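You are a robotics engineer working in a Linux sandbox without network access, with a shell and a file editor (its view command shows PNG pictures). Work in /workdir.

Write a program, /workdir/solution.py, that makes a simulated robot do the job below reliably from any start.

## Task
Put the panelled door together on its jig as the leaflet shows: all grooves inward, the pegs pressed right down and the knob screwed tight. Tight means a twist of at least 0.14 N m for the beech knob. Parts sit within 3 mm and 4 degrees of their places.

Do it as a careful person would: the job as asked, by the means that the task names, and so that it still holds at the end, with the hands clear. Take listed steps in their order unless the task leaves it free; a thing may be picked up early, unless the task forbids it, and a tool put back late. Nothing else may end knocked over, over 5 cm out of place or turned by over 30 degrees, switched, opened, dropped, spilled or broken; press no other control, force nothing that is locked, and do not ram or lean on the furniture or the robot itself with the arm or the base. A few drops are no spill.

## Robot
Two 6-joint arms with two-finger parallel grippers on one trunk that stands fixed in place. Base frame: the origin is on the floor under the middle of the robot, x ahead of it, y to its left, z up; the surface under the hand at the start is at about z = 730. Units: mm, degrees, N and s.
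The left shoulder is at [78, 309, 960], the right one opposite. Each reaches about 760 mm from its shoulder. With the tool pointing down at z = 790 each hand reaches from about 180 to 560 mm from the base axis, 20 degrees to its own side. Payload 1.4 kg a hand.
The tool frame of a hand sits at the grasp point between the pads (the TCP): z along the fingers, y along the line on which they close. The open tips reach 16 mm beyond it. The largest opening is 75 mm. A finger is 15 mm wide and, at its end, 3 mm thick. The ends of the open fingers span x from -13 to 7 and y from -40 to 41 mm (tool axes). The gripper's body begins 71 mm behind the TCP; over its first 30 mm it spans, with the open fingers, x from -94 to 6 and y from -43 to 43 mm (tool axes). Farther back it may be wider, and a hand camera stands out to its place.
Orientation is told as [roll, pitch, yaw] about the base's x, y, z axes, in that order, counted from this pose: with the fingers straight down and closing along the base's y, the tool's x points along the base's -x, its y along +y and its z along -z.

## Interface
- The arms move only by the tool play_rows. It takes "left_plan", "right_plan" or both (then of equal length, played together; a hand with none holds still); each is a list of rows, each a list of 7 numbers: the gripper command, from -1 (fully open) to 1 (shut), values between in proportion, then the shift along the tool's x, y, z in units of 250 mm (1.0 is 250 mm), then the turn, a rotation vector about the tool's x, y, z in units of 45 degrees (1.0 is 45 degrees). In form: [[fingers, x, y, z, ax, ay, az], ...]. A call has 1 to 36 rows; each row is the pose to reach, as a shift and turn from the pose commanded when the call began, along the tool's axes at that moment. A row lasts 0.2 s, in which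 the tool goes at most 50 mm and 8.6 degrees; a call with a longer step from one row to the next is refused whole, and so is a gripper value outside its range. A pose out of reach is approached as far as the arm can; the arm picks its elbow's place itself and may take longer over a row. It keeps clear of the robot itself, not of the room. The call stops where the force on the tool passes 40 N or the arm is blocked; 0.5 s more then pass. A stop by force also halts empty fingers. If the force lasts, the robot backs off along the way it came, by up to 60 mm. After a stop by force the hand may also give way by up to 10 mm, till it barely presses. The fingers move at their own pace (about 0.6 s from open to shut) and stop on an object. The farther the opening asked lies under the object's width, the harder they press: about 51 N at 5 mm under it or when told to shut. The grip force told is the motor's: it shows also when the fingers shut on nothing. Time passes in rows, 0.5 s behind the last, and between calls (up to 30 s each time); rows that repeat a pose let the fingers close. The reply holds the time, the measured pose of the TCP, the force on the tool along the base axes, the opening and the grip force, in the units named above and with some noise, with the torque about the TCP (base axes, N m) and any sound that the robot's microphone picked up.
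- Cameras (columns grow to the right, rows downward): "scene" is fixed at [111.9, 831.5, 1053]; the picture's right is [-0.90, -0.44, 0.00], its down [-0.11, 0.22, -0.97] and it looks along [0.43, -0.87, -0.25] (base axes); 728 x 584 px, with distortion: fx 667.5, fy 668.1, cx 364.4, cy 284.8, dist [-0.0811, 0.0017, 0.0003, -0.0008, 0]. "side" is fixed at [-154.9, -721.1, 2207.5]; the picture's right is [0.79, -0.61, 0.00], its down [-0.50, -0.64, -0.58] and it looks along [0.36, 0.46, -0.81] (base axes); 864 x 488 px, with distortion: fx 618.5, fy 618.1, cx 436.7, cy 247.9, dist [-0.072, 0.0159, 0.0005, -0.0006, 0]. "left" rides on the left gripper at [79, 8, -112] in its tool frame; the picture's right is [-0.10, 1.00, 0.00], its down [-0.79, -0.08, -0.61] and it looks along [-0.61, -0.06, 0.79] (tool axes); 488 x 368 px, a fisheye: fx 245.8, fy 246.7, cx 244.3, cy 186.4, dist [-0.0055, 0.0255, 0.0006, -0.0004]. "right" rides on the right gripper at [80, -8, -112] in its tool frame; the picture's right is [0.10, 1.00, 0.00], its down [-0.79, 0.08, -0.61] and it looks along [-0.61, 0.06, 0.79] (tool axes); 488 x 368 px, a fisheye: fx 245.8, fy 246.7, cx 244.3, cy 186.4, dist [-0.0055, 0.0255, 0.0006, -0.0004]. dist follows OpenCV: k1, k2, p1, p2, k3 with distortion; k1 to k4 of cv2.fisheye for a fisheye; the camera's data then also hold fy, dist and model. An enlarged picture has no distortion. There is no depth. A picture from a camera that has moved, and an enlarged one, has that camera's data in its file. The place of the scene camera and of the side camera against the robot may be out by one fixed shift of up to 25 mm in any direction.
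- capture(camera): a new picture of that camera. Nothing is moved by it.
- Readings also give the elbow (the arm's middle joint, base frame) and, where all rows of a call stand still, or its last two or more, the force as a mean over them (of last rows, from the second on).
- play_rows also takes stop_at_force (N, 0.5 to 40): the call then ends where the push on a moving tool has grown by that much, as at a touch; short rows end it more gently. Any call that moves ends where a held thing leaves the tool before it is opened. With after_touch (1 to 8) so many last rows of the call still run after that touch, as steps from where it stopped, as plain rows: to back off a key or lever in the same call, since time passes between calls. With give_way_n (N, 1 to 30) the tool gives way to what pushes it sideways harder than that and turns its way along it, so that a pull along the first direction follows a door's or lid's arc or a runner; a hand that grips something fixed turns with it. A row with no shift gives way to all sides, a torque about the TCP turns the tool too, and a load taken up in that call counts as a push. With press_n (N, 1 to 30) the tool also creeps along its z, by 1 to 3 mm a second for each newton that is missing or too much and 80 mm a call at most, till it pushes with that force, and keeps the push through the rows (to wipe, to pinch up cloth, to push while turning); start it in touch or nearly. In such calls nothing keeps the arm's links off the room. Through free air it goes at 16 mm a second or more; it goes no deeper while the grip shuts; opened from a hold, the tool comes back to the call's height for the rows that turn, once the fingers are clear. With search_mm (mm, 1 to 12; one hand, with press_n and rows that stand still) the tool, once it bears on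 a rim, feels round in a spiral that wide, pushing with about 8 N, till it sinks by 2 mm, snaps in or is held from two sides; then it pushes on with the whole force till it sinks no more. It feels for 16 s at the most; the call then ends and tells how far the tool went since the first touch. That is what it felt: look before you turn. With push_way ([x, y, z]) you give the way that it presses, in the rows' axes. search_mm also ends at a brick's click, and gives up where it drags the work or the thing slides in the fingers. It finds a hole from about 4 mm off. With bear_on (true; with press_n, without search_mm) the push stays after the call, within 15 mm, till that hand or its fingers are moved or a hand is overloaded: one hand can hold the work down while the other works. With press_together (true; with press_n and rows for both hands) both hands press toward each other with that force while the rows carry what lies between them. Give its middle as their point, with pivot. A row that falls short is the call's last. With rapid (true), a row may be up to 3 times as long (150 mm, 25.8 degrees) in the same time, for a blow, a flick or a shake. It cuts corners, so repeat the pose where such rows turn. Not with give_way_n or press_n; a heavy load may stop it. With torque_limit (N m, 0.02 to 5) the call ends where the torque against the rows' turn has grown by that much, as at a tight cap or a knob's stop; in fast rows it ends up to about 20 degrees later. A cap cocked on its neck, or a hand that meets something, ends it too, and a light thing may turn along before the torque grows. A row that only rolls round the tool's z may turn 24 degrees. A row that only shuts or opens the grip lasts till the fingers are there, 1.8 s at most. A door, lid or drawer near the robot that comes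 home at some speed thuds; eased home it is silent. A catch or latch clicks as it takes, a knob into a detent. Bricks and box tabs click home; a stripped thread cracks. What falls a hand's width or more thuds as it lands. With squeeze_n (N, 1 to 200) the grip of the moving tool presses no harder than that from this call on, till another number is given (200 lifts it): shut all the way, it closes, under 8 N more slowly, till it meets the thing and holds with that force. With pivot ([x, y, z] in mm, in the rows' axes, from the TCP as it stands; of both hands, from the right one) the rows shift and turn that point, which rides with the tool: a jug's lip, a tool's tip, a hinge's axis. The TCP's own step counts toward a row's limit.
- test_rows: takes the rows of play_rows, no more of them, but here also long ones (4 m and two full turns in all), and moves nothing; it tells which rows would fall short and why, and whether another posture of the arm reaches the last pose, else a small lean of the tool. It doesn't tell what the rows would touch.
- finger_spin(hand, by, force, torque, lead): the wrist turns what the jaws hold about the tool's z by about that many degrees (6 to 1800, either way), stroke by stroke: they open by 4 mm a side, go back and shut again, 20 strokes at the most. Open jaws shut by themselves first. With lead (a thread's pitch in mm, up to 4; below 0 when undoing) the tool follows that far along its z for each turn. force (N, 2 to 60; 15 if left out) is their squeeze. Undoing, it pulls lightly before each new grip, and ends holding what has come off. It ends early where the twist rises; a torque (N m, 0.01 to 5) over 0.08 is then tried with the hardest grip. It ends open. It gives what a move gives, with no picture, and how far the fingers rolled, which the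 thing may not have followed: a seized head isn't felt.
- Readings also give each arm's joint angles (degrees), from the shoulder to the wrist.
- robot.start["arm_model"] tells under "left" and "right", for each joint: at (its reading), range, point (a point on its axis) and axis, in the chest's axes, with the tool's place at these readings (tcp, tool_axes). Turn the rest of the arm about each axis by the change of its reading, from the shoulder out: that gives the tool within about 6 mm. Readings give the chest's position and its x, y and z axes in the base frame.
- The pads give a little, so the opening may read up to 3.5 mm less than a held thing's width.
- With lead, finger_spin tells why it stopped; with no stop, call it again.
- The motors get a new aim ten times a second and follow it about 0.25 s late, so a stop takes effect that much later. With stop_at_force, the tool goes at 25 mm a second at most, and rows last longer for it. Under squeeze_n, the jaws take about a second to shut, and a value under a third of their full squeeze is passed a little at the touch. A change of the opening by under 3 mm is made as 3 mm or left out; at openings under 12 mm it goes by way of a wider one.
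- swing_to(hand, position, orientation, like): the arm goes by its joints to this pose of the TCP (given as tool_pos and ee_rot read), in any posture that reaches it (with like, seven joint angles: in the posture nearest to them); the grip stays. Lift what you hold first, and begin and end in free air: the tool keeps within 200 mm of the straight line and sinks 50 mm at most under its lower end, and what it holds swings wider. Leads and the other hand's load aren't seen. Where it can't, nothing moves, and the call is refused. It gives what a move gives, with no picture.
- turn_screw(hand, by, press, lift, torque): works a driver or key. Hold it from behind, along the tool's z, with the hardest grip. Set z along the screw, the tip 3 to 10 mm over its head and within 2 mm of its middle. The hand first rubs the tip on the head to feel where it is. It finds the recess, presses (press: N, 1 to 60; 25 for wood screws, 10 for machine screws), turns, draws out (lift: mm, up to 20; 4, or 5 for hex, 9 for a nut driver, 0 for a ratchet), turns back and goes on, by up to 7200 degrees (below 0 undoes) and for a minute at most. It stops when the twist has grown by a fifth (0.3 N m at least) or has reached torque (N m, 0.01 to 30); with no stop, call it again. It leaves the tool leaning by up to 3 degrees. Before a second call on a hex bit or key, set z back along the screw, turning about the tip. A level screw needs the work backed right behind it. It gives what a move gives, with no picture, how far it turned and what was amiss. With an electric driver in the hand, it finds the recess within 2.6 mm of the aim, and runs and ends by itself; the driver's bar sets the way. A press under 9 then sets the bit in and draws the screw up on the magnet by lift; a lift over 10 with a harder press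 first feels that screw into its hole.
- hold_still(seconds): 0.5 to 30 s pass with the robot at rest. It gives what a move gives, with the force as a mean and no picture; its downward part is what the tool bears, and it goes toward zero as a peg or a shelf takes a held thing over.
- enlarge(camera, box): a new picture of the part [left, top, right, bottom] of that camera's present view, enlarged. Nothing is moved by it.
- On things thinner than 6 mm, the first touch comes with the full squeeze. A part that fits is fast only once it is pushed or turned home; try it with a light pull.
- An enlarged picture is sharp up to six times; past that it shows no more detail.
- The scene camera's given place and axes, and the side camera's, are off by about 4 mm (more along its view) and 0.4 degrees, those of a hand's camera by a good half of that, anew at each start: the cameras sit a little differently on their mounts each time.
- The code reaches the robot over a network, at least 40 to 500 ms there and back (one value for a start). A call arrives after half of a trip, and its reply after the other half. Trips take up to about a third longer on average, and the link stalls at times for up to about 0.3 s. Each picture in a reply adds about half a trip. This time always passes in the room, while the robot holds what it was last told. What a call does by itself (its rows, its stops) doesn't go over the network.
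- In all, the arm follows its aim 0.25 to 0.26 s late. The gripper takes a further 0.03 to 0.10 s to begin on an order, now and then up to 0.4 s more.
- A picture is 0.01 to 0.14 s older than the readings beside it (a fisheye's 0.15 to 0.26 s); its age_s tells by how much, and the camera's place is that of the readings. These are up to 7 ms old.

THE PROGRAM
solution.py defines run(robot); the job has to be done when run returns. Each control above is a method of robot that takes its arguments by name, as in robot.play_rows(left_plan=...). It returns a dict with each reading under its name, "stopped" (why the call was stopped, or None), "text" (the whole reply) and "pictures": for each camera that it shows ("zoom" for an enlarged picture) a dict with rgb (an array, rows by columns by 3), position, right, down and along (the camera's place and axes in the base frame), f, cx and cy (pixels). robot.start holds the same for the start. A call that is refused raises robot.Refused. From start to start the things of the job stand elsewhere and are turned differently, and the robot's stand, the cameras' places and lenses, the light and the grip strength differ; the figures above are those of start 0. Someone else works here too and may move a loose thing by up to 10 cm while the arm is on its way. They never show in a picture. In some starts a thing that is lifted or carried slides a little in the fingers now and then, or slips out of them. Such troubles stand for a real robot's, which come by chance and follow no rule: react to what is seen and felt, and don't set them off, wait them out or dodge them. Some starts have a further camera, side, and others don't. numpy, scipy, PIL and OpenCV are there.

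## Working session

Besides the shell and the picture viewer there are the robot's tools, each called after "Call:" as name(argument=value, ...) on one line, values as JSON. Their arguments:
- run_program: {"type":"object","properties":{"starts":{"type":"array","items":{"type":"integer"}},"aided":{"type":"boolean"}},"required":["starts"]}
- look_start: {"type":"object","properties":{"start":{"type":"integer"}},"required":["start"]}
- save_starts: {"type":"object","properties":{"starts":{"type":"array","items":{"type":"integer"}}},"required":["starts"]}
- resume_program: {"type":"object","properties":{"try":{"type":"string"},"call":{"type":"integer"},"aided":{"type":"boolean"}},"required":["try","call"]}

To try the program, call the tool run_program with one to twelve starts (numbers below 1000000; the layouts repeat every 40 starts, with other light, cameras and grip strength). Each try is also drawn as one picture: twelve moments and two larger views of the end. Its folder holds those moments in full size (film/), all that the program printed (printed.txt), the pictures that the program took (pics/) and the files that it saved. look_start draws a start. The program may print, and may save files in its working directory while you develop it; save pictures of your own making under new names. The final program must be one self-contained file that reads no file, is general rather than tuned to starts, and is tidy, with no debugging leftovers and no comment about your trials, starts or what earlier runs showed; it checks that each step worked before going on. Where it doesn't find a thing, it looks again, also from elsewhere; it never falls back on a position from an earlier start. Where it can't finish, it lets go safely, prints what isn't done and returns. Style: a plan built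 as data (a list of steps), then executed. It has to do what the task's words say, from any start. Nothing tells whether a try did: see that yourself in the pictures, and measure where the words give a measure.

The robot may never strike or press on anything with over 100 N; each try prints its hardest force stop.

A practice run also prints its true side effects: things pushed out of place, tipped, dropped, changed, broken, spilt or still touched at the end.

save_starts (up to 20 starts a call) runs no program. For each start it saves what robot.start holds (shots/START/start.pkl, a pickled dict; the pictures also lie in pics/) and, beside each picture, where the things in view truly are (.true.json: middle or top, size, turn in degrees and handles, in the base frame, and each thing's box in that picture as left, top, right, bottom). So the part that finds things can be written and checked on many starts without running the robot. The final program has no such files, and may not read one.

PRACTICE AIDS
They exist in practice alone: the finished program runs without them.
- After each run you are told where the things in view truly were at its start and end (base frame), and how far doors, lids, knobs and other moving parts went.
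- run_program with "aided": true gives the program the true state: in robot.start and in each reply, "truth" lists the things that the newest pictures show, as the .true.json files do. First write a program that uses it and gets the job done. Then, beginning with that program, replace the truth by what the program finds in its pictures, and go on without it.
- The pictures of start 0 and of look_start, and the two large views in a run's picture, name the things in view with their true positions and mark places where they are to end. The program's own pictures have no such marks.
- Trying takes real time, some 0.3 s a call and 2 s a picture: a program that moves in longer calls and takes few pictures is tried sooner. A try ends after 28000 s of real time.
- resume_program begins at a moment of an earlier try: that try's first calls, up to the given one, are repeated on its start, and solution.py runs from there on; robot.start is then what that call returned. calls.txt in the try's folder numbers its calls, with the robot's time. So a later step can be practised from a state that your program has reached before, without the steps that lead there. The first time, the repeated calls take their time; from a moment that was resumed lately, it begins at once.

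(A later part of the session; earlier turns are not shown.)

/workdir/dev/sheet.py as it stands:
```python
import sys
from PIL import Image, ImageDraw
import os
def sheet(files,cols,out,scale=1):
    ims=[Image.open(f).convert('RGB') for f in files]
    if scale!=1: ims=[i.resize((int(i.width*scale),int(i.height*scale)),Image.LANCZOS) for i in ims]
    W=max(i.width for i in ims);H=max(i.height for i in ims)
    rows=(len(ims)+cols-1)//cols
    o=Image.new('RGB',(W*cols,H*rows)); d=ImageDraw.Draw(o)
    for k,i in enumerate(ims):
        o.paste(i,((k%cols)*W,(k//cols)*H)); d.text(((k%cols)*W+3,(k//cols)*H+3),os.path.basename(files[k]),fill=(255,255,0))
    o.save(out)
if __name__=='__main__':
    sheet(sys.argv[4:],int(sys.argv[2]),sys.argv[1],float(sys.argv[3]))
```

Call:
run_program(starts=[321,322,324,325,326,327,332,334,336,340,341,344])

```text
start 321: the program ran to its end; ended at 1815 s after 672 calls; force stops 0; side effects: none; picture: runs/055_start321/film.png
truly, at the start (base frame, mm): knob stile middle [532.0, 105.0, 766.0], turned -90.0 degrees; end rail middle [447.0, 327.0, 760.0], turned -90.0 degrees; end rail middle [447.0, 467.0, 760.0], turned -90.0 degrees; middle rail middle [447.0, 397.0, 760.0], turned -90.0 degrees; long muntin middle [309.0, 395.0, 760.0], turned -90.0 degrees; short muntin middle [247.0, 375.0, 760.0], turned -90.0 degrees; long panel middle [513.0, -180.0, 759.0], turned -90.0 degrees; short panel middle [337.0, -127.0, 759.0], turned -90.0 degrees; long panel middle [426.0, -180.0, 759.0], turned -90.0 degrees; short panel middle [337.0, -244.0, 759.0], turned -90.0 degrees; walnut peg middle [257.0, -100.0, 769.0], turned -90.0 degrees; walnut peg middle [257.0, -138.0, 769.0], turned -90.0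 degrees; walnut peg middle [257.0, -176.0, 769.0], turned -90.0 degrees; walnut peg middle [257.0, -214.0, 769.0], turned -90.0 degrees; beech knob middle [257.0, -267.0, 765.0], turned -90.0 degrees; door jig board middle [385.0, 105.0, 747.0], turned -90.0 degrees
truly, at the end (base frame, mm): knob stile middle [292.0, 105.0, 766.0], turned -90.0 degrees; end rail middle [374.0, -35.0, 760.0], turned -90.0 degrees; end rail middle [374.0, 245.0, 760.0], turned 90.0 degrees; middle rail middle [374.0, 131.0, 760.0], turned -90.0 degrees; long muntin middle [374.0, 49.0, 760.0], turned 90.0 degrees; short muntin middle [374.0, 187.0, 760.0], turned 90.0 degrees; long panel middle [335.0, 49.0, 759.0], turned -90.0 degrees; short panel middle [412.0, 187.0, 759.0], turned -90.0 degrees; long panel middle [412.0, 49.0, 759.0], turned -90.0 degrees; short panel middle [336.0, 187.0, 759.0], turned -90.0 degrees; walnut peg middle [295.0, 243.0, 770.0], turned -120.0 degrees; walnut peg middle [452.0, 243.0, 770.0], turned -135.0 degrees; walnut peg middle [295.0, -33.0, 770.0], turned -79.0 degrees; walnut peg middle [452.0, -33.0, 770.0], turned 162.0 degrees; beech knob middle [292.0, 131.0, 785.0], turned -136.0 degrees; door jig board middle [385.0, 105.0, 747.0], turned -90.0 degrees
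[81 246s]   !! play_rows stopped in row 14 (left hand): the held thing left the tool None
[82 248s] left end rail: the end rail slipped out of the fingers. Trying again.
[660 1771s] The knob is tight: the wrist reads 0.26 N m.
real 2702 s 0@0 1@6 2@18 3@46 4@73 5@133 6@176 7@233 8@273 9@317 10@351 11@386 12@429 13@451 14@476 15@510 16@544 17@563 18@661 19@665

start 322: the program ran to its end; ended at 1815 s after 782 calls; force stops 0; side effects: none; picture: runs/055_start322/film.png
truly, at the start (base frame, mm): knob stile middle [632.0, 105.0, 766.0], turned -90.0 degrees; end rail middle [547.0, 327.0, 760.0], turned -90.0 degrees; end rail middle [547.0, 467.0, 760.0], turned -90.0 degrees; middle rail middle [547.0, 397.0, 760.0], turned -90.0 degrees; long muntin middle [409.0, 395.0, 760.0], turned -90.0 degrees; short muntin middle [347.0, 375.0, 760.0], turned -90.0 degrees; long panel middle [613.0, -180.0, 759.0], turned -90.0 degrees; short panel middle [437.0, -127.0, 759.0], turned -90.0 degrees; long panel middle [526.0, -180.0, 759.0], turned -90.0 degrees; short panel middle [437.0, -244.0, 759.0], turned -90.0 degrees; walnut peg middle [357.0, -100.0, 769.0], turned -90.0 degrees; walnut peg middle [357.0, -138.0, 769.0], turned -90.0 degrees; walnut peg middle [357.0, -176.0, 769.0], turned -90.0 degrees; walnut peg middle [357.0, -214.0, 769.0], turned -90.0 degrees; beech knob middle [357.0, -267.0, 765.0], turned -90.0 degrees; door jig board middle [485.0, 105.0, 747.0], turned -90.0 degrees
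truly, at the end (base frame, mm): knob stile middle [392.0, 105.0, 766.0], turned -90.0 degrees; end rail middle [473.0, -35.0, 760.0], turned -90.0 degrees; end rail middle [474.0, 245.0, 760.0], turned 90.0 degrees; middle rail middle [473.0, 131.0, 760.0], turned -90.0 degrees; long muntin middle [474.0, 49.0, 760.0], turned 90.0 degrees; short muntin middle [474.0, 187.0, 760.0], turned 90.0 degrees; long panel middle [435.0, 49.0, 759.0], turned -90.0 degrees; short panel middle [512.0, 186.0, 759.0], turned -90.0 degrees; long panel middle [512.0, 48.0, 759.0], turned -90.0 degrees; short panel middle [436.0, 187.0, 759.0], turned -90.0 degrees; walnut peg middle [396.0, 243.0, 770.0], turned -150.0 degrees; walnut peg middle [552.0, 242.0, 770.0], turned -45.0 degrees; walnut peg middle [551.0, -34.0, 770.0], turned 149.0 degrees; walnut peg middle [395.0, -33.0, 770.0], turned -8.0 degrees; beech knob middle [392.0, 131.0, 785.0], turned -31.0 degrees
[558 1258s]   !! play_rows stopped in row 10 (right hand): the held thing left the tool None
[559 1259s] right peg of the knob stile: the peg slipped out of the fingers. Trying again.
[769 1768s] The knob is tight: the wrist reads 0.26 N m.
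real 2685 s 0@0 1@6 2@35 3@64 4@89 5@131 6@174 7@235 8@281 9@321 10@390 11@439 12@490 13@514 14@549 15@605 16@642 17@678 18@770 19@776

start 324: the program ran to its end; ended at 1852 s after 730 calls; force stops 0; side effects: none; picture: runs/055_start324/film.png
truly, at the start (base frame, mm): knob stile middle [632.0, 105.0, 766.0], turned -90.0 degrees; end rail middle [547.0, 327.0, 760.0], turned -90.0 degrees; end rail middle [547.0, 467.0, 760.0], turned -90.0 degrees; middle rail middle [547.0, 397.0, 760.0], turned -90.0 degrees; long muntin middle [409.0, 395.0, 760.0], turned -90.0 degrees; short muntin middle [347.0, 375.0, 760.0], turned -90.0 degrees; long panel middle [613.0, -180.0, 759.0], turned -90.0 degrees; short panel middle [437.0, -127.0, 759.0], turned -90.0 degrees; long panel middle [526.0, -180.0, 759.0], turned -90.0 degrees; short panel middle [437.0, -244.0, 759.0], turned -90.0 degrees; walnut peg middle [357.0, -100.0, 769.0], turned -90.0 degrees; walnut peg middle [357.0, -138.0, 769.0], turned -90.0 degrees; walnut peg middle [357.0, -176.0, 769.0], turned -90.0 degrees; walnut peg middle [357.0, -214.0, 769.0], turned -90.0 degrees; beech knob middle [357.0, -267.0, 765.0], turned -90.0 degrees; door jig board middle [485.0, 105.0, 747.0], turned -90.0 degrees
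truly, at the end (base frame, mm): knob stile middle [392.0, 106.0, 766.0], turned -90.0 degrees; end rail middle [474.0, -34.0, 760.0], turned -90.0 degrees; end rail middle [474.0, 246.0, 760.0], turned 90.0 degrees; middle rail middle [474.0, 132.0, 760.0], turned -90.0 degrees; long muntin middle [474.0, 50.0, 760.0], turned 90.0 degrees; short muntin middle [475.0, 188.0, 760.0], turned 90.0 degrees; long panel middle [435.0, 50.0, 759.0], turned -90.0 degrees; short panel middle [513.0, 188.0, 759.0], turned -90.0 degrees; long panel middle [512.0, 49.0, 759.0], turned -90.0 degrees; short panel middle [436.0, 188.0, 759.0], turned -90.0 degrees; walnut peg middle [395.0, 244.0, 770.0], turned 60.0 degrees; walnut peg middle [552.0, 243.0, 770.0], turned -47.0 degrees; walnut peg middle [552.0, -33.0, 770.0], turned 155.0 degrees; walnut peg middle [395.0, -32.0, 770.0], turned -102.0 degrees; beech knob middle [392.0, 132.0, 785.0], turned -156.0 degrees
[587 1414s]   !! play_rows stopped in row 13 (right hand): the held thing left the tool None
[588 1416s] knob on its stud: the knob slipped out of the fingers. Trying again.
[717 1801s] The knob is tight: the wrist reads 0.28 N m.
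real 2743 s 0@0 1@6 2@34 3@58 4@83 5@128 6@190 7@234 8@275 9@314 10@368 11@415 12@442 13@477 14@511 15@543 16@578 17@623 18@718 19@724

start 325: the program ran to its end; ended at 1891 s after 716 calls; force stops 0; side effects: none; picture: runs/055_start325/film.png
truly, at the start (base frame, mm): knob stile middle [482.0, -45.0, 766.0], turned -90.0 degrees; end rail middle [397.0, 177.0, 760.0], turned -90.0 degrees; end rail middle [397.0, 317.0, 760.0], turned -90.0 degrees; middle rail middle [397.0, 247.0, 760.0], turned -90.0 degrees; long muntin middle [259.0, 245.0, 760.0], turned -90.0 degrees; short muntin middle [197.0, 225.0, 760.0], turned -90.0 degrees; long panel middle [463.0, -330.0, 759.0], turned -90.0 degrees; short panel middle [287.0, -277.0, 759.0], turned -90.0 degrees; long panel middle [376.0, -330.0, 759.0], turned -90.0 degrees; short panel middle [287.0, -394.0, 759.0], turned -90.0 degrees; walnut peg middle [207.0, -250.0, 769.0], turned -90.0 degrees; walnut peg middle [207.0, -288.0, 769.0], turned -90.0 degrees; walnut peg middle [207.0, -326.0, 769.0], turned -90.0 degrees; walnut peg middle [207.0, -364.0, 769.0], turned -90.0 degrees; beech knob middle [207.0, -417.0, 765.0], turned -90.0 degrees; door jig board middle [335.0, -45.0, 747.0], turned -90.0 degrees
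truly, at the end (base frame, mm): knob stile middle [242.0, -46.0, 766.0], turned -90.0 degrees; end rail middle [323.0, -185.0, 760.0], turned -90.0 degrees; end rail middle [324.0, 95.0, 760.0], turned 90.0 degrees; middle rail middle [323.0, -19.0, 760.0], turned -90.0 degrees; long muntin middle [324.0, -101.0, 760.0], turned -90.0 degrees; short muntin middle [324.0, 37.0, 760.0], turned -90.0 degrees; long panel middle [286.0, -101.0, 759.0], turned 90.0 degrees; short panel middle [286.0, 37.0, 759.0], turned -90.0 degrees; long panel middle [362.0, -101.0, 759.0], turned 90.0 degrees; short panel middle [362.0, 37.0, 759.0], turned 90.0 degrees; walnut peg middle [246.0, 92.0, 770.0], turned -130.0 degrees; walnut peg middle [402.0, 93.0, 770.0], turned 45.0 degrees; walnut peg middle [244.0, -184.0, 770.0], turned -91.0 degrees; walnut peg middle [401.0, -183.0, 770.0], turned -30.0 degrees; beech knob middle [242.0, -20.0, 785.0], turned -62.0 degrees
[701 1828s] The knob is tight: the wrist reads 0.24 N m.
real 2862 s 0@0 1@13 2@22 3@64 4@90 5@131 6@176 7@233 8@271 9@318 10@355 11@393 12@448 13@495 14@531 15@555 16@587 17@606 18@702 19@709

start 326: the program ran to its end; ended at 1692 s after 714 calls; force stops 0; side effects: none; picture: runs/055_start326/film.png
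truly, at the start (base frame, mm): knob stile middle [482.0, 5.0, 766.0], turned -90.0 degrees; end rail middle [397.0, 227.0, 760.0], turned -90.0 degrees; end rail middle [397.0, 367.0, 760.0], turned -90.0 degrees; middle rail middle [397.0, 297.0, 760.0], turned -90.0 degrees; long muntin middle [259.0, 295.0, 760.0], turned -90.0 degrees; short muntin middle [197.0, 275.0, 760.0], turned -90.0 degrees; long panel middle [463.0, -280.0, 759.0], turned -90.0 degrees; short panel middle [287.0, -227.0, 759.0], turned -90.0 degrees; long panel middle [376.0, -280.0, 759.0], turned -90.0 degrees; short panel middle [287.0, -344.0, 759.0], turned -90.0 degrees; walnut peg middle [207.0, -200.0, 769.0], turned -90.0 degrees; walnut peg middle [207.0, -238.0, 769.0], turned -90.0 degrees; walnut peg middle [207.0, -276.0, 769.0], turned -90.0 degrees; walnut peg middle [207.0, -314.0, 769.0], turned -90.0 degrees; beech knob middle [207.0, -367.0, 765.0], turned -90.0 degrees; door jig board middle [335.0, 5.0, 747.0], turned -90.0 degrees
truly, at the end (base frame, mm): knob stile middle [242.0, 6.0, 766.0], turned -90.0 degrees; end rail middle [324.0, -135.0, 760.0], turned -90.0 degrees; end rail middle [324.0, 146.0, 760.0], turned 90.0 degrees; middle rail middle [324.0, 31.0, 760.0], turned -90.0 degrees; long muntin middle [324.0, -51.0, 760.0], turned -90.0 degrees; short muntin middle [324.0, 87.0, 760.0], turned -90.0 degrees; long panel middle [285.0, -51.0, 759.0], turned -90.0 degrees; short panel middle [362.0, 87.0, 759.0], turned -90.0 degrees; long panel middle [362.0, -51.0, 759.0], turned -90.0 degrees; short panel middle [286.0, 87.0, 759.0], turned 90.0 degrees; walnut peg middle [246.0, 144.0, 770.0], turned 179.0 degrees; walnut peg middle [402.0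, 143.0, 770.0], turned 149.0 degrees; walnut peg middle [401.0, -133.0, 770.0], turned -120.0 degrees; walnut peg middle [245.0, -132.0, 770.0], turned -90.0 degrees; beech knob middle [243.0, 32.0, 785.0], turned -31.0 degrees
[261 611s]   !! play_rows stopped in row 7 (left hand): the held thing left the tool None
[262 613s] short muntin: the short muntin slipped out of the fingers. Trying again.
[274 650s] short muntin: the left arm finds no clear way. Trying again.
[699 1633s] The knob is tight: the wrist reads 0.25 N m.
real 2609 s 0@0 1@6 2@18 3@45 4@72 5@112 6@160 7@204 8@243 9@317 10@354 11@389 12@447 13@471 14@507 15@539 16@572 17@590 18@700 19@707

start 327: the program ran to its end; ended at 3117 s after 761 calls; force stops 0; side effects: none; picture: runs/055_start327/film.png
truly, at the start (base frame, mm): knob stile middle [632.0, 5.0, 766.0], turned -90.0 degrees; end rail middle [547.0, 227.0, 760.0], turned -90.0 degrees; end rail middle [547.0, 367.0, 760.0], turned -90.0 degrees; middle rail middle [547.0, 297.0, 760.0], turned -90.0 degrees; long muntin middle [409.0, 295.0, 760.0], turned -90.0 degrees; short muntin middle [347.0, 275.0, 760.0], turned -90.0 degrees; long panel middle [613.0, -280.0, 759.0], turned -90.0 degrees; short panel middle [437.0, -227.0, 759.0], turned -90.0 degrees; long panel middle [526.0, -280.0, 759.0], turned -90.0 degrees; short panel middle [437.0, -344.0, 759.0], turned -90.0 degrees; walnut peg middle [357.0, -200.0, 769.0], turned -90.0 degrees; walnut peg middle [357.0, -238.0, 769.0], turned -90.0 degrees; walnut peg middle [357.0, -276.0, 769.0], turned -90.0 degrees; walnut peg middle [357.0, -314.0, 769.0], turned -90.0 degrees; beech knob middle [357.0, -367.0, 765.0], turned -90.0 degrees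; door jig board middle [485.0, 5.0, 747.0], turned -90.0 degrees
truly, at the end (base frame, mm): knob stile middle [561.0, -4.0, 786.0], turned 160.0 degrees; end rail middle [473.0, -135.0, 760.0], turned -90.0 degrees; end rail middle [473.0, 146.0, 760.0], turned 90.0 degrees; middle rail middle [473.0, 32.0, 760.0], turned -90.0 degrees; long muntin middle [474.0, -50.0, 760.0], turned -90.0 degrees; short muntin middle [474.0, 88.0, 760.0], turned -90.0 degrees; long panel middle [436.0, -50.0, 759.0], turned -90.0 degrees; short panel middle [512.0, 88.0, 759.0], turned 90.0 degrees; long panel middle [512.0, -50.0, 759.0], turned -90.0 degrees; short panel middle [436.0, 88.0, 759.0], turned 90.0 degrees; walnut peg middle [357.0, -200.0, 769.0], turned -90.0 degrees; walnut peg middle [357.0, -238.0, 769.0], turned -90.0 degrees; walnut peg middle [357.0, -276.0, 769.0], turned -90.0 degrees; walnut peg middle [357.0, -314.0, 769.0], turned -90.0 degrees; beech knob middle [357.0, -367.0, 765.0], turned -90.0 degrees
[333 895s]   !! play_rows stopped in row 10 (right hand): the held thing left the tool None
[334 897s] second short panel: the short panel slipped out of the fingers. Trying again.
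[449 1220s]   !! play_rows stopped in row 11 (left hand): the held thing left the tool None
[450 1221s] knob stile: the knob stile slipped out of the fingers. Trying again.
[496 1492s] knob stile: not found: knob stile. Trying again.
[540 1764s] knob stile: not found: knob stile. Trying again.
[584 2036s] knob stile: not found: knob stile. Trying again.
[628 2309s] knob stile: not found: knob stile. Trying again.
[672 2574s] knob stile: not found: knob stile. Trying again.
[716 2840s] knob stile: not found: knob stile. Trying again.
[760 3106s] TROUBLE not found: knob stile
real 3738 s 0@0 1@6 2@19 3@65 4@91 5@135 6@196 7@239 8@278 9@323 10@381

start 332: the program ran to its end; ended at 1713 s after 722 calls; force stops 0; side effects: none; picture: runs/055_start332/film.png
truly, at the start (base frame, mm): knob stile middle [582.0, 105.0, 766.0], turned -90.0 degrees; end rail middle [497.0, 327.0, 760.0], turned -90.0 degrees; end rail middle [497.0, 467.0, 760.0], turned -90.0 degrees; middle rail middle [497.0, 397.0, 760.0], turned -90.0 degrees; long muntin middle [359.0, 395.0, 760.0], turned -90.0 degrees; short muntin middle [297.0, 375.0, 760.0], turned -90.0 degrees; long panel middle [563.0, -180.0, 759.0], turned -90.0 degrees; short panel middle [387.0, -127.0, 759.0], turned -90.0 degrees; long panel middle [476.0, -180.0, 759.0], turned -90.0 degrees; short panel middle [387.0, -244.0, 759.0], turned -90.0 degrees; walnut peg middle [307.0, -100.0, 769.0], turned -90.0 degrees; walnut peg middle [307.0, -138.0, 769.0], turned -90.0 degrees; walnut peg middle [307.0, -176.0, 769.0], turned -90.0 degrees; walnut peg middle [307.0, -214.0, 769.0], turned -90.0 degrees; beech knob middle [307.0, -267.0, 765.0], turned -90.0 degrees; door jig board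 middle [435.0, 105.0, 747.0], turned -90.0 degrees
truly, at the end (base frame, mm): knob stile middle [342.0, 105.0, 766.0], turned -90.0 degrees; end rail middle [424.0, -35.0, 760.0], turned -90.0 degrees; end rail middle [424.0, 245.0, 760.0], turned 90.0 degrees; middle rail middle [424.0, 131.0, 760.0], turned -90.0 degrees; long muntin middle [424.0, 49.0, 760.0], turned 90.0 degrees; short muntin middle [425.0, 187.0, 760.0], turned 90.0 degrees; long panel middle [385.0, 49.0, 759.0], turned 89.0 degrees; short panel middle [463.0, 187.0, 759.0], turned -90.0 degrees; long panel middle [462.0, 49.0, 759.0], turned -90.0 degrees; short panel middle [386.0, 187.0, 759.0], turned -90.0 degrees; walnut peg middle [346.0, 243.0, 770.0], turned 42.0 degrees; walnut peg middle [502.0, 242.0, 770.0], turned -13.0 degrees; walnut peg middle [502.0, -34.0, 770.0], turned 165.0 degrees; walnut peg middle [345.0, -33.0, 770.0], turned 125.0 degrees; beech knob middle [342.0, 131.0, 785.0], turned -150.0 degrees; door jig board middle [435.0, 105.0, 747.0], turned -90.0 degrees
[513 1170s]   !! play_rows stopped in row 15 (right hand): the held thing left the tool None
[514 1171s] right peg of the knob stile: the peg slipped out of the fingers. Trying again.
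[712 1683s] The knob is tight: the wrist reads 0.30 N m.
real 2662 s 0@0 1@6 2@19 3@46 4@70 5@117 6@158 7@205 8@245 9@286 10@323 11@408 12@435 13@467 14@504 15@566 16@589 17@618 18@713 19@717

start 334: the program ran to its end; ended at 1637 s after 689 calls; force stops 0; side effects: none; picture: runs/055_start334/film.png
truly, at the start (base frame, mm): knob stile middle [582.0, 105.0, 766.0], turned -90.0 degrees; end rail middle [497.0, 327.0, 760.0], turned -90.0 degrees; end rail middle [497.0, 467.0, 760.0], turned -90.0 degrees; middle rail middle [497.0, 397.0, 760.0], turned -90.0 degrees; long muntin middle [359.0, 395.0, 760.0], turned -90.0 degrees; short muntin middle [297.0, 375.0, 760.0], turned -90.0 degrees; long panel middle [563.0, -180.0, 759.0], turned -90.0 degrees; short panel middle [387.0, -127.0, 759.0], turned -90.0 degrees; long panel middle [476.0, -180.0, 759.0], turned -90.0 degrees; short panel middle [387.0, -244.0, 759.0], turned -90.0 degrees; walnut peg middle [307.0, -100.0, 769.0], turned -90.0 degrees; walnut peg middle [307.0, -138.0, 769.0], turned -90.0 degrees; walnut peg middle [307.0, -176.0, 769.0], turned -90.0 degrees; walnut peg middle [307.0, -214.0, 769.0], turned -90.0 degrees; beech knob middle [307.0, -267.0, 765.0], turned -90.0 degrees; door jig board middle [435.0, 105.0, 747.0], turned -90.0 degrees
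truly, at the end (base frame, mm): knob stile middle [342.0, 105.0, 766.0], turned -90.0 degrees; end rail middle [424.0, -35.0, 760.0], turned -90.0 degrees; end rail middle [424.0, 245.0, 760.0], turned 90.0 degrees; middle rail middle [424.0, 131.0, 760.0], turned -90.0 degrees; long muntin middle [423.0, 49.0, 760.0], turned 90.0 degrees; short muntin middle [424.0, 187.0, 760.0], turned 90.0 degrees; long panel middle [385.0, 50.0, 759.0], turned 90.0 degrees; short panel middle [462.0, 187.0, 759.0], turned -90.0 degrees; long panel middle [462.0, 49.0, 759.0], turned -90.0 degrees; short panel middle [386.0, 188.0, 759.0], turned -90.0 degrees; walnut peg middle [345.0, 243.0, 770.0], turned 45.0 degrees; walnut peg middle [502.0, 243.0, 770.0], turned 134.0 degrees; walnut peg middle [345.0, -33.0, 770.0], turned -74.0 degrees; walnut peg middle [502.0, -33.0, 770.0], turned 26.0 degrees; beech knob middle [342.0, 131.0, 785.0], turned 61.0 degrees; door jig board middle [435.0, 105.0, 747.0], turned -90.0 degrees
[679 1607s] The knob is tight: the wrist reads 0.27 N m.
real 2579 s 0@0 1@6 2@18 3@43 4@69 5@116 6@160 7@214 8@253 9@294 10@357 11@402 12@433 13@465 14@500 15@533 16@567 17@586 18@680 19@684

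start 336: the program ran to its end; ended at 1751 s after 712 calls; force stops 0; side effects: none; picture: runs/055_start336/film.png
truly, at the start (base frame, mm): knob stile middle [532.0, -45.0, 766.0], turned -90.0 degrees; end rail middle [447.0, 177.0, 760.0], turned -90.0 degrees; end rail middle [447.0, 317.0, 760.0], turned -90.0 degrees; middle rail middle [447.0, 247.0, 760.0], turned -90.0 degrees; long muntin middle [309.0, 245.0, 760.0], turned -90.0 degrees; short muntin middle [247.0, 225.0, 760.0], turned -90.0 degrees; long panel middle [513.0, -330.0, 759.0], turned -90.0 degrees; short panel middle [337.0, -277.0, 759.0], turned -90.0 degrees; long panel middle [426.0, -330.0, 759.0], turned -90.0 degrees; short panel middle [337.0, -394.0, 759.0], turned -90.0 degrees; walnut peg middle [257.0, -250.0, 769.0], turned -90.0 degrees; walnut peg middle [257.0, -288.0, 769.0], turned -90.0 degrees; walnut peg middle [257.0, -326.0, 769.0], turned -90.0 degrees; walnut peg middle [257.0, -364.0, 769.0], turned -90.0 degrees; beech knob middle [257.0, -417.0, 765.0], turned -90.0 degrees; door jig board middle [385.0, -45.0, 747.0], turned -90.0 degrees
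truly, at the end (base frame, mm): knob stile middle [292.0, -45.0, 766.0], turned -90.0 degrees; end rail middle [373.0, -185.0, 760.0], turned -90.0 degrees; end rail middle [374.0, 95.0, 760.0], turned 90.0 degrees; middle rail middle [373.0, -19.0, 760.0], turned -90.0 degrees; long muntin middle [374.0, -101.0, 760.0], turned -90.0 degrees; short muntin middle [374.0, 37.0, 760.0], turned -90.0 degrees; long panel middle [336.0, -101.0, 759.0], turned -90.0 degrees; short panel middle [335.0, 37.0, 759.0], turned -90.0 degrees; long panel middle [412.0, -102.0, 759.0], turned 90.0 degrees; short panel middle [412.0, 37.0, 759.0], turned -90.0 degrees; walnut peg middle [452.0, 92.0, 770.0], turned 61.0 degrees; walnut peg middle [295.0, -183.0, 770.0], turned -60.0 degrees; walnut peg middle [451.0, -184.0, 770.0], turned -31.0 degrees; walnut peg middle [296.0, 93.0, 770.0], turned 76.0 degrees; beech knob middle [292.0, -19.0, 785.0], turned -13.0 degrees
[27 112s]   !! play_rows stopped in row 8 (left hand): the held thing left the tool None
[28 114s] right end rail: the end rail slipped out of the fingers. Trying again.
[40 148s]   !! play_rows stopped in row 6 (left hand): the held thing left the tool None
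[41 150s] right end rail: the end rail slipped out of the fingers. Trying again.
[680 1642s] The knob is tight: the wrist reads 0.42 N m.
real 2666 s 0@0 1@6 2@18 3@91 4@116 5@159 6@216 7@263 8@301 9@340 10@376 11@408 12@434 13@472 14@512 15@537 16@569 17@587 18@681 19@705

start 340: the program ran to its end; ended at 1693 s after 643 calls; force stops 0; side effects: none; picture: runs/055_start340/film.png
truly, at the start (base frame, mm): knob stile middle [532.0, 55.0, 766.0], turned -90.0 degrees; end rail middle [447.0, 277.0, 760.0], turned -90.0 degrees; end rail middle [447.0, 417.0, 760.0], turned -90.0 degrees; middle rail middle [447.0, 347.0, 760.0], turned -90.0 degrees; long muntin middle [309.0, 345.0, 760.0], turned -90.0 degrees; short muntin middle [247.0, 325.0, 760.0], turned -90.0 degrees; long panel middle [513.0, -230.0, 759.0], turned -90.0 degrees; short panel middle [337.0, -177.0, 759.0], turned -90.0 degrees; long panel middle [426.0, -230.0, 759.0], turned -90.0 degrees; short panel middle [337.0, -294.0, 759.0], turned -90.0 degrees; walnut peg middle [257.0, -150.0, 769.0], turned -90.0 degrees; walnut peg middle [257.0, -188.0, 769.0], turned -90.0 degrees; walnut peg middle [257.0, -226.0, 769.0], turned -90.0 degrees; walnut peg middle [257.0, -264.0, 769.0], turned -90.0 degrees; beech knob middle [257.0, -317.0, 765.0], turned -90.0 degrees; door jig board middle [385.0, 55.0, 747.0], turned -90.0 degrees
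truly, at the end (base frame, mm): knob stile middle [292.0, 55.0, 766.0], turned -90.0 degrees; end rail middle [374.0, -85.0, 760.0], turned -90.0 degrees; end rail middle [374.0, 195.0, 760.0], turned 90.0 degrees; middle rail middle [374.0, 81.0, 760.0], turned -90.0 degrees; long muntin middle [374.0, -1.0, 760.0], turned 90.0 degrees; short muntin middle [374.0, 137.0, 760.0], turned 90.0 degrees; long panel middle [336.0, -1.0, 759.0], turned -90.0 degrees; short panel middle [412.0, 137.0, 759.0], turned -90.0 degrees; long panel middle [412.0, -1.0, 759.0], turned -90.0 degrees; short panel middle [335.0, 137.0, 759.0], turned -90.0 degrees; walnut peg middle [296.0, 193.0, 770.0], turned -155.0 degrees; walnut peg middle [452.0, 193.0, 770.0], turned 150.0 degrees; walnut peg middle [451.0, -83.0, 770.0], turned -41.0 degrees; walnut peg middle [295.0, -83.0, 770.0], turned -60.0 degrees; beech knob middle [293.0, 81.0, 785.0], turned 34.0 degrees
[323 833s]   !! play_rows stopped in row 6 (right hand): the held thing left the tool None
[324 835s] second long panel: the long panel slipped out of the fingers. Trying again.
[628 1629s] The knob is tight: the wrist reads 0.24 N m.
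real 2556 s 0@0 1@6 2@19 3@44 4@71 5@111 6@156 7@201 8@239 9@277 10@314 11@371 12@398 13@423 14@447 15@471 16@505 17@526 18@629 19@636

start 341: the program ran to its end; ended at 1813 s after 750 calls; force stops 0; side effects: none; picture: runs/055_start341/film.png
truly, at the start (base frame, mm): knob stile middle [482.0, 105.0, 766.0], turned -90.0 degrees; end rail middle [397.0, 327.0, 760.0], turned -90.0 degrees; end rail middle [397.0, 467.0, 760.0], turned -90.0 degrees; middle rail middle [397.0, 397.0, 760.0], turned -90.0 degrees; long muntin middle [259.0, 395.0, 760.0], turned -90.0 degrees; short muntin middle [197.0, 375.0, 760.0], turned -90.0 degrees; long panel middle [463.0, -180.0, 759.0], turned -90.0 degrees; short panel middle [287.0, -127.0, 759.0], turned -90.0 degrees; long panel middle [376.0, -180.0, 759.0], turned -90.0 degrees; short panel middle [287.0, -244.0, 759.0], turned -90.0 degrees; walnut peg middle [207.0, -100.0, 769.0], turned -90.0 degrees; walnut peg middle [207.0, -138.0, 769.0], turned -90.0 degrees; walnut peg middle [207.0, -176.0, 769.0], turned -90.0 degrees; walnut peg middle [207.0, -214.0, 769.0], turned -90.0 degrees; beech knob middle [207.0, -267.0, 765.0], turned -90.0 degrees; door jig board middle [335.0, 105.0, 747.0], turned -90.0 degrees
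truly, at the end (base frame, mm): knob stile middle [243.0, 105.0, 766.0], turned -90.0 degrees; end rail middle [324.0, -35.0, 760.0], turned -90.0 degrees; end rail middle [324.0, 245.0, 760.0], turned 90.0 degrees; middle rail middle [324.0, 131.0, 760.0], turned -90.0 degrees; long muntin middle [324.0, 49.0, 760.0], turned 90.0 degrees; short muntin middle [324.0, 187.0, 760.0], turned 90.0 degrees; long panel middle [285.0, 49.0, 759.0], turned -90.0 degrees; short panel middle [362.0, 187.0, 759.0], turned -90.0 degrees; long panel middle [362.0, 48.0, 759.0], turned -90.0 degrees; short panel middle [286.0, 187.0, 759.0], turned -90.0 degrees; walnut peg middle [246.0, 243.0, 770.0], turned -68.0 degrees; walnut peg middle [402.0, 243.0, 770.0], turned -135.0 degrees; walnut peg middle [246.0, -33.0, 770.0], turned -135.0 degrees; walnut peg middle [401.0, -33.0, 770.0], turned -166.0 degrees; beech knob middle [243.0, 131.0, 785.0], turned -83.0 degrees; door jig board middle [335.0, 105.0, 747.0], turned -90.0 degrees
[579 1342s]   !! play_rows stopped in row 11 (right hand): the held thing left the tool None
[580 1343s] right peg of the hinge stile: the peg slipped out of the fingers. Trying again.
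[740 1784s] The knob is tight: the wrist reads 0.26 N m.
real 2781 s 0@0 1@6 2@19 3@44 4@69 5@113 6@159 7@214 8@255 9@327 10@381 11@419 12@467 13@504 14@528 15@568 16@625 17@647 18@741 19@745

start 344: the program ran to its end; ended at 2116 s after 824 calls; force stops 0; side effects: none; picture: runs/055_start344/film.png
truly, at the start (base frame, mm): knob stile middle [632.0, -45.0, 766.0], turned -90.0 degrees; end rail middle [547.0, 177.0, 760.0], turned -90.0 degrees; end rail middle [547.0, 317.0, 760.0], turned -90.0 degrees; middle rail middle [547.0, 247.0, 760.0], turned -90.0 degrees; long muntin middle [409.0, 245.0, 760.0], turned -90.0 degrees; short muntin middle [347.0, 225.0, 760.0], turned -90.0 degrees; long panel middle [613.0, -330.0, 759.0], turned -90.0 degrees; short panel middle [437.0, -277.0, 759.0], turned -90.0 degrees; long panel middle [526.0, -330.0, 759.0], turned -90.0 degrees; short panel middle [437.0, -394.0, 759.0], turned -90.0 degrees; walnut peg middle [357.0, -250.0, 769.0], turned -90.0 degrees; walnut peg middle [357.0, -288.0, 769.0], turned -90.0 degrees; walnut peg middle [357.0, -326.0, 769.0], turned -90.0 degrees; walnut peg middle [357.0, -364.0, 769.0], turned -90.0 degrees; beech knob middle [357.0, -417.0, 765.0], turned -90.0 degrees; door jig board middle [485.0, -45.0, 747.0], turned -90.0 degrees
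truly, at the end (base frame, mm): knob stile middle [392.0, -45.0, 766.0], turned -90.0 degrees; end rail middle [473.0, -185.0, 760.0], turned -90.0 degrees; end rail middle [474.0, 95.0, 760.0], turned 90.0 degrees; middle rail middle [473.0, -19.0, 760.0], turned -90.0 degrees; long muntin middle [474.0, -101.0, 760.0], turned -90.0 degrees; short muntin middle [474.0, 37.0, 760.0], turned -90.0 degrees; long panel middle [435.0, -101.0, 759.0], turned -91.0 degrees; short panel middle [436.0, 37.0, 759.0], turned -90.0 degrees; long panel middle [512.0, -101.0, 759.0], turned 90.0 degrees; short panel middle [512.0, 38.0, 759.0], turned 90.0 degrees; walnut peg middle [552.0, 93.0, 770.0], turned 31.0 degrees; walnut peg middle [396.0, 93.0, 770.0], turned 77.0 degrees; walnut peg middle [551.0, -183.0, 770.0], turned 26.0 degrees; walnut peg middle [395.0, -183.0, 770.0], turned -63.0 degrees; beech knob middle [392.0, -19.0, 785.0], turned 31.0 degrees
[378 960s]   !! play_rows stopped in row 5 (right hand): the held thing left the tool None
[379 962s] second short panel: the short panel slipped out of the fingers. Trying again.
[597 1491s]   !! play_rows stopped in row 7 (right hand): the held thing left the tool None
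[598 1493s] right peg of the knob stile: the peg slipped out of the fingers. Trying again.
[809 2051s] The knob is tight: the wrist reads 0.26 N m.
real 2938 s 0@0 1@6 2@19 3@70 4@114 5@155 6@201 7@253 8@292 9@371 10@424 11@469 12@510 13@546 14@590 15@643 16@676 17@704 18@810 19@817
```

```bash
cd /workdir; sed -n '/===== 11/,$p' runs/055_start327/trace.txt | cut -c1-170 | head -14; ls runs/055_start327/look_04[5-9]*.jpg | head -30 | tr '\n' ' '; python3 dev/sheet.py /tmp/s.png 3 0.8 $(ls runs/055_start327/look_04[4-9]*.jpg | sed -n '1,12p')
```

```text
[437 1180s] ===== 11 knob stile
[437 1180s] > pick knob stile left off26 tilt-40
[442 1200s]  look l (143.1 26.9 66.4|-10.5 -39.1 -14.9) corr [-0.2  0.5 -0.3] hs:65/0.60/0.1 ks:109/0.99/1.0 F(146.7 -0.2 0.0|0.0 0.0 90.0) [-1.3  0.8 -0.3] 26.0
[447 1215s] < pick True
[448 1215s]  look l (138.6 27.9 50.5|-10.1 -37.7 -15.3) corr [-1.  -0.9 -1.4] hs:68/0.62/0.1 ks:104/0.98/1.0 L(142.7 1.5 10.3|-0.1 0.8 89.7) [ 0.3 -0.4 -1.7] 4.6
[449 1220s]   !! play_rows stopped in row 11 (left hand): the held thing left the tool None
[450 1221s] knob stile: the knob stile slipped out of the fingers. Trying again.
[453 1229s]  look l (-7.3 130.2 128.4|-9.8 0.4 89.6) corr [-0.5 -0.8  0.6] ks:0/0.00/0.0 sp:20/0.70/0.7 F(92.4 -16.4 0.0|0.0 0.0 90.2) [-0.9 -0.4 -0.6] 0.0
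[457 1244s]  look r (-14.8 -85.5 139.9|0.1 -12.4 -0.2) corr [ 0.4 -0.9  0.5] ks:0/0.00/0.0 F(92.4 -16.4 0.0|0.0 0.0 90.2) [-0.7  0.1 -0.2] 0.0
[459 1251s]  look r (46.2 -53.6 133.1|24.2 -14.7 87.0) corr [-1.3  1.7  0.2] j:53/0.70/0.7 ks:0/0.00/0.0 mr:65/0.77/0.7 sp:18/0.33/0.3 F(92.4 -16.4 0.0|0.0 0.0 90.2) [-0.
[461 1263s]  look r (50.4 -46.5 144.2|15.6 -24.9 3.6) corr [-0.2  0.7  0.2] ks:0/0.00/0.0 mr:23/0.17/0.1 F(92.4 -16.4 0.0|0.0 0.0 90.2) [-1.9 -0.7  0.4] 0.0
[463 1277s]  look r (-7.0 -183.8 191.3|25.0 0.6 89.8) corr [-0.5  1.3  0.2] ks:0/0.00/0.0 sp:21/0.24/0.2 F(92.4 -16.4 0.0|0.0 0.0 90.2) [ 0.3  0.2 -0.3] 0.0
[466 1298s]  look l (8.1 137.7 214.0|-10.1 -0.5 90.0) corr [0.3 1.1 0.4] ks:0/0.00/0.0 F(92.4 -16.4 0.0|0.0 0.0 90.2) [0.  0.3 0.1] 0.0
[469 1318s]  look r (-58.2 -269.7 204.0|-9.7 -15.3 91.1) corr [-0.5  0.2 -0.1] ks:0/0.00/0.0 F(92.4 -16.4 0.0|0.0 0.0 90.2) [ 0.  -0.6 -0.7] 0.0
runs/055_start327/look_0453.jpg runs/055_start327/look_0457.jpg runs/055_start327/look_0459.jpg runs/055_start327/look_0461.jpg runs/055_start327/look_0463.jpg runs/055_start327/look_0466.jpg runs/055_start327/look_0469.jpg runs/055_start327/look_0472.jpg runs/055_start327/look_0475.jpg runs/055_start327/look_0478.jpg runs/055_start327/look_0481.jpg runs/055_start327/look_0484.jpg runs/055_start327/look_0487.jpg runs/055_start327/look_0490.jpg runs/055_start327/look_0493.jpg runs/055_start327/look_0496.jpg runs/055_start327/look_0498.jpg 
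```

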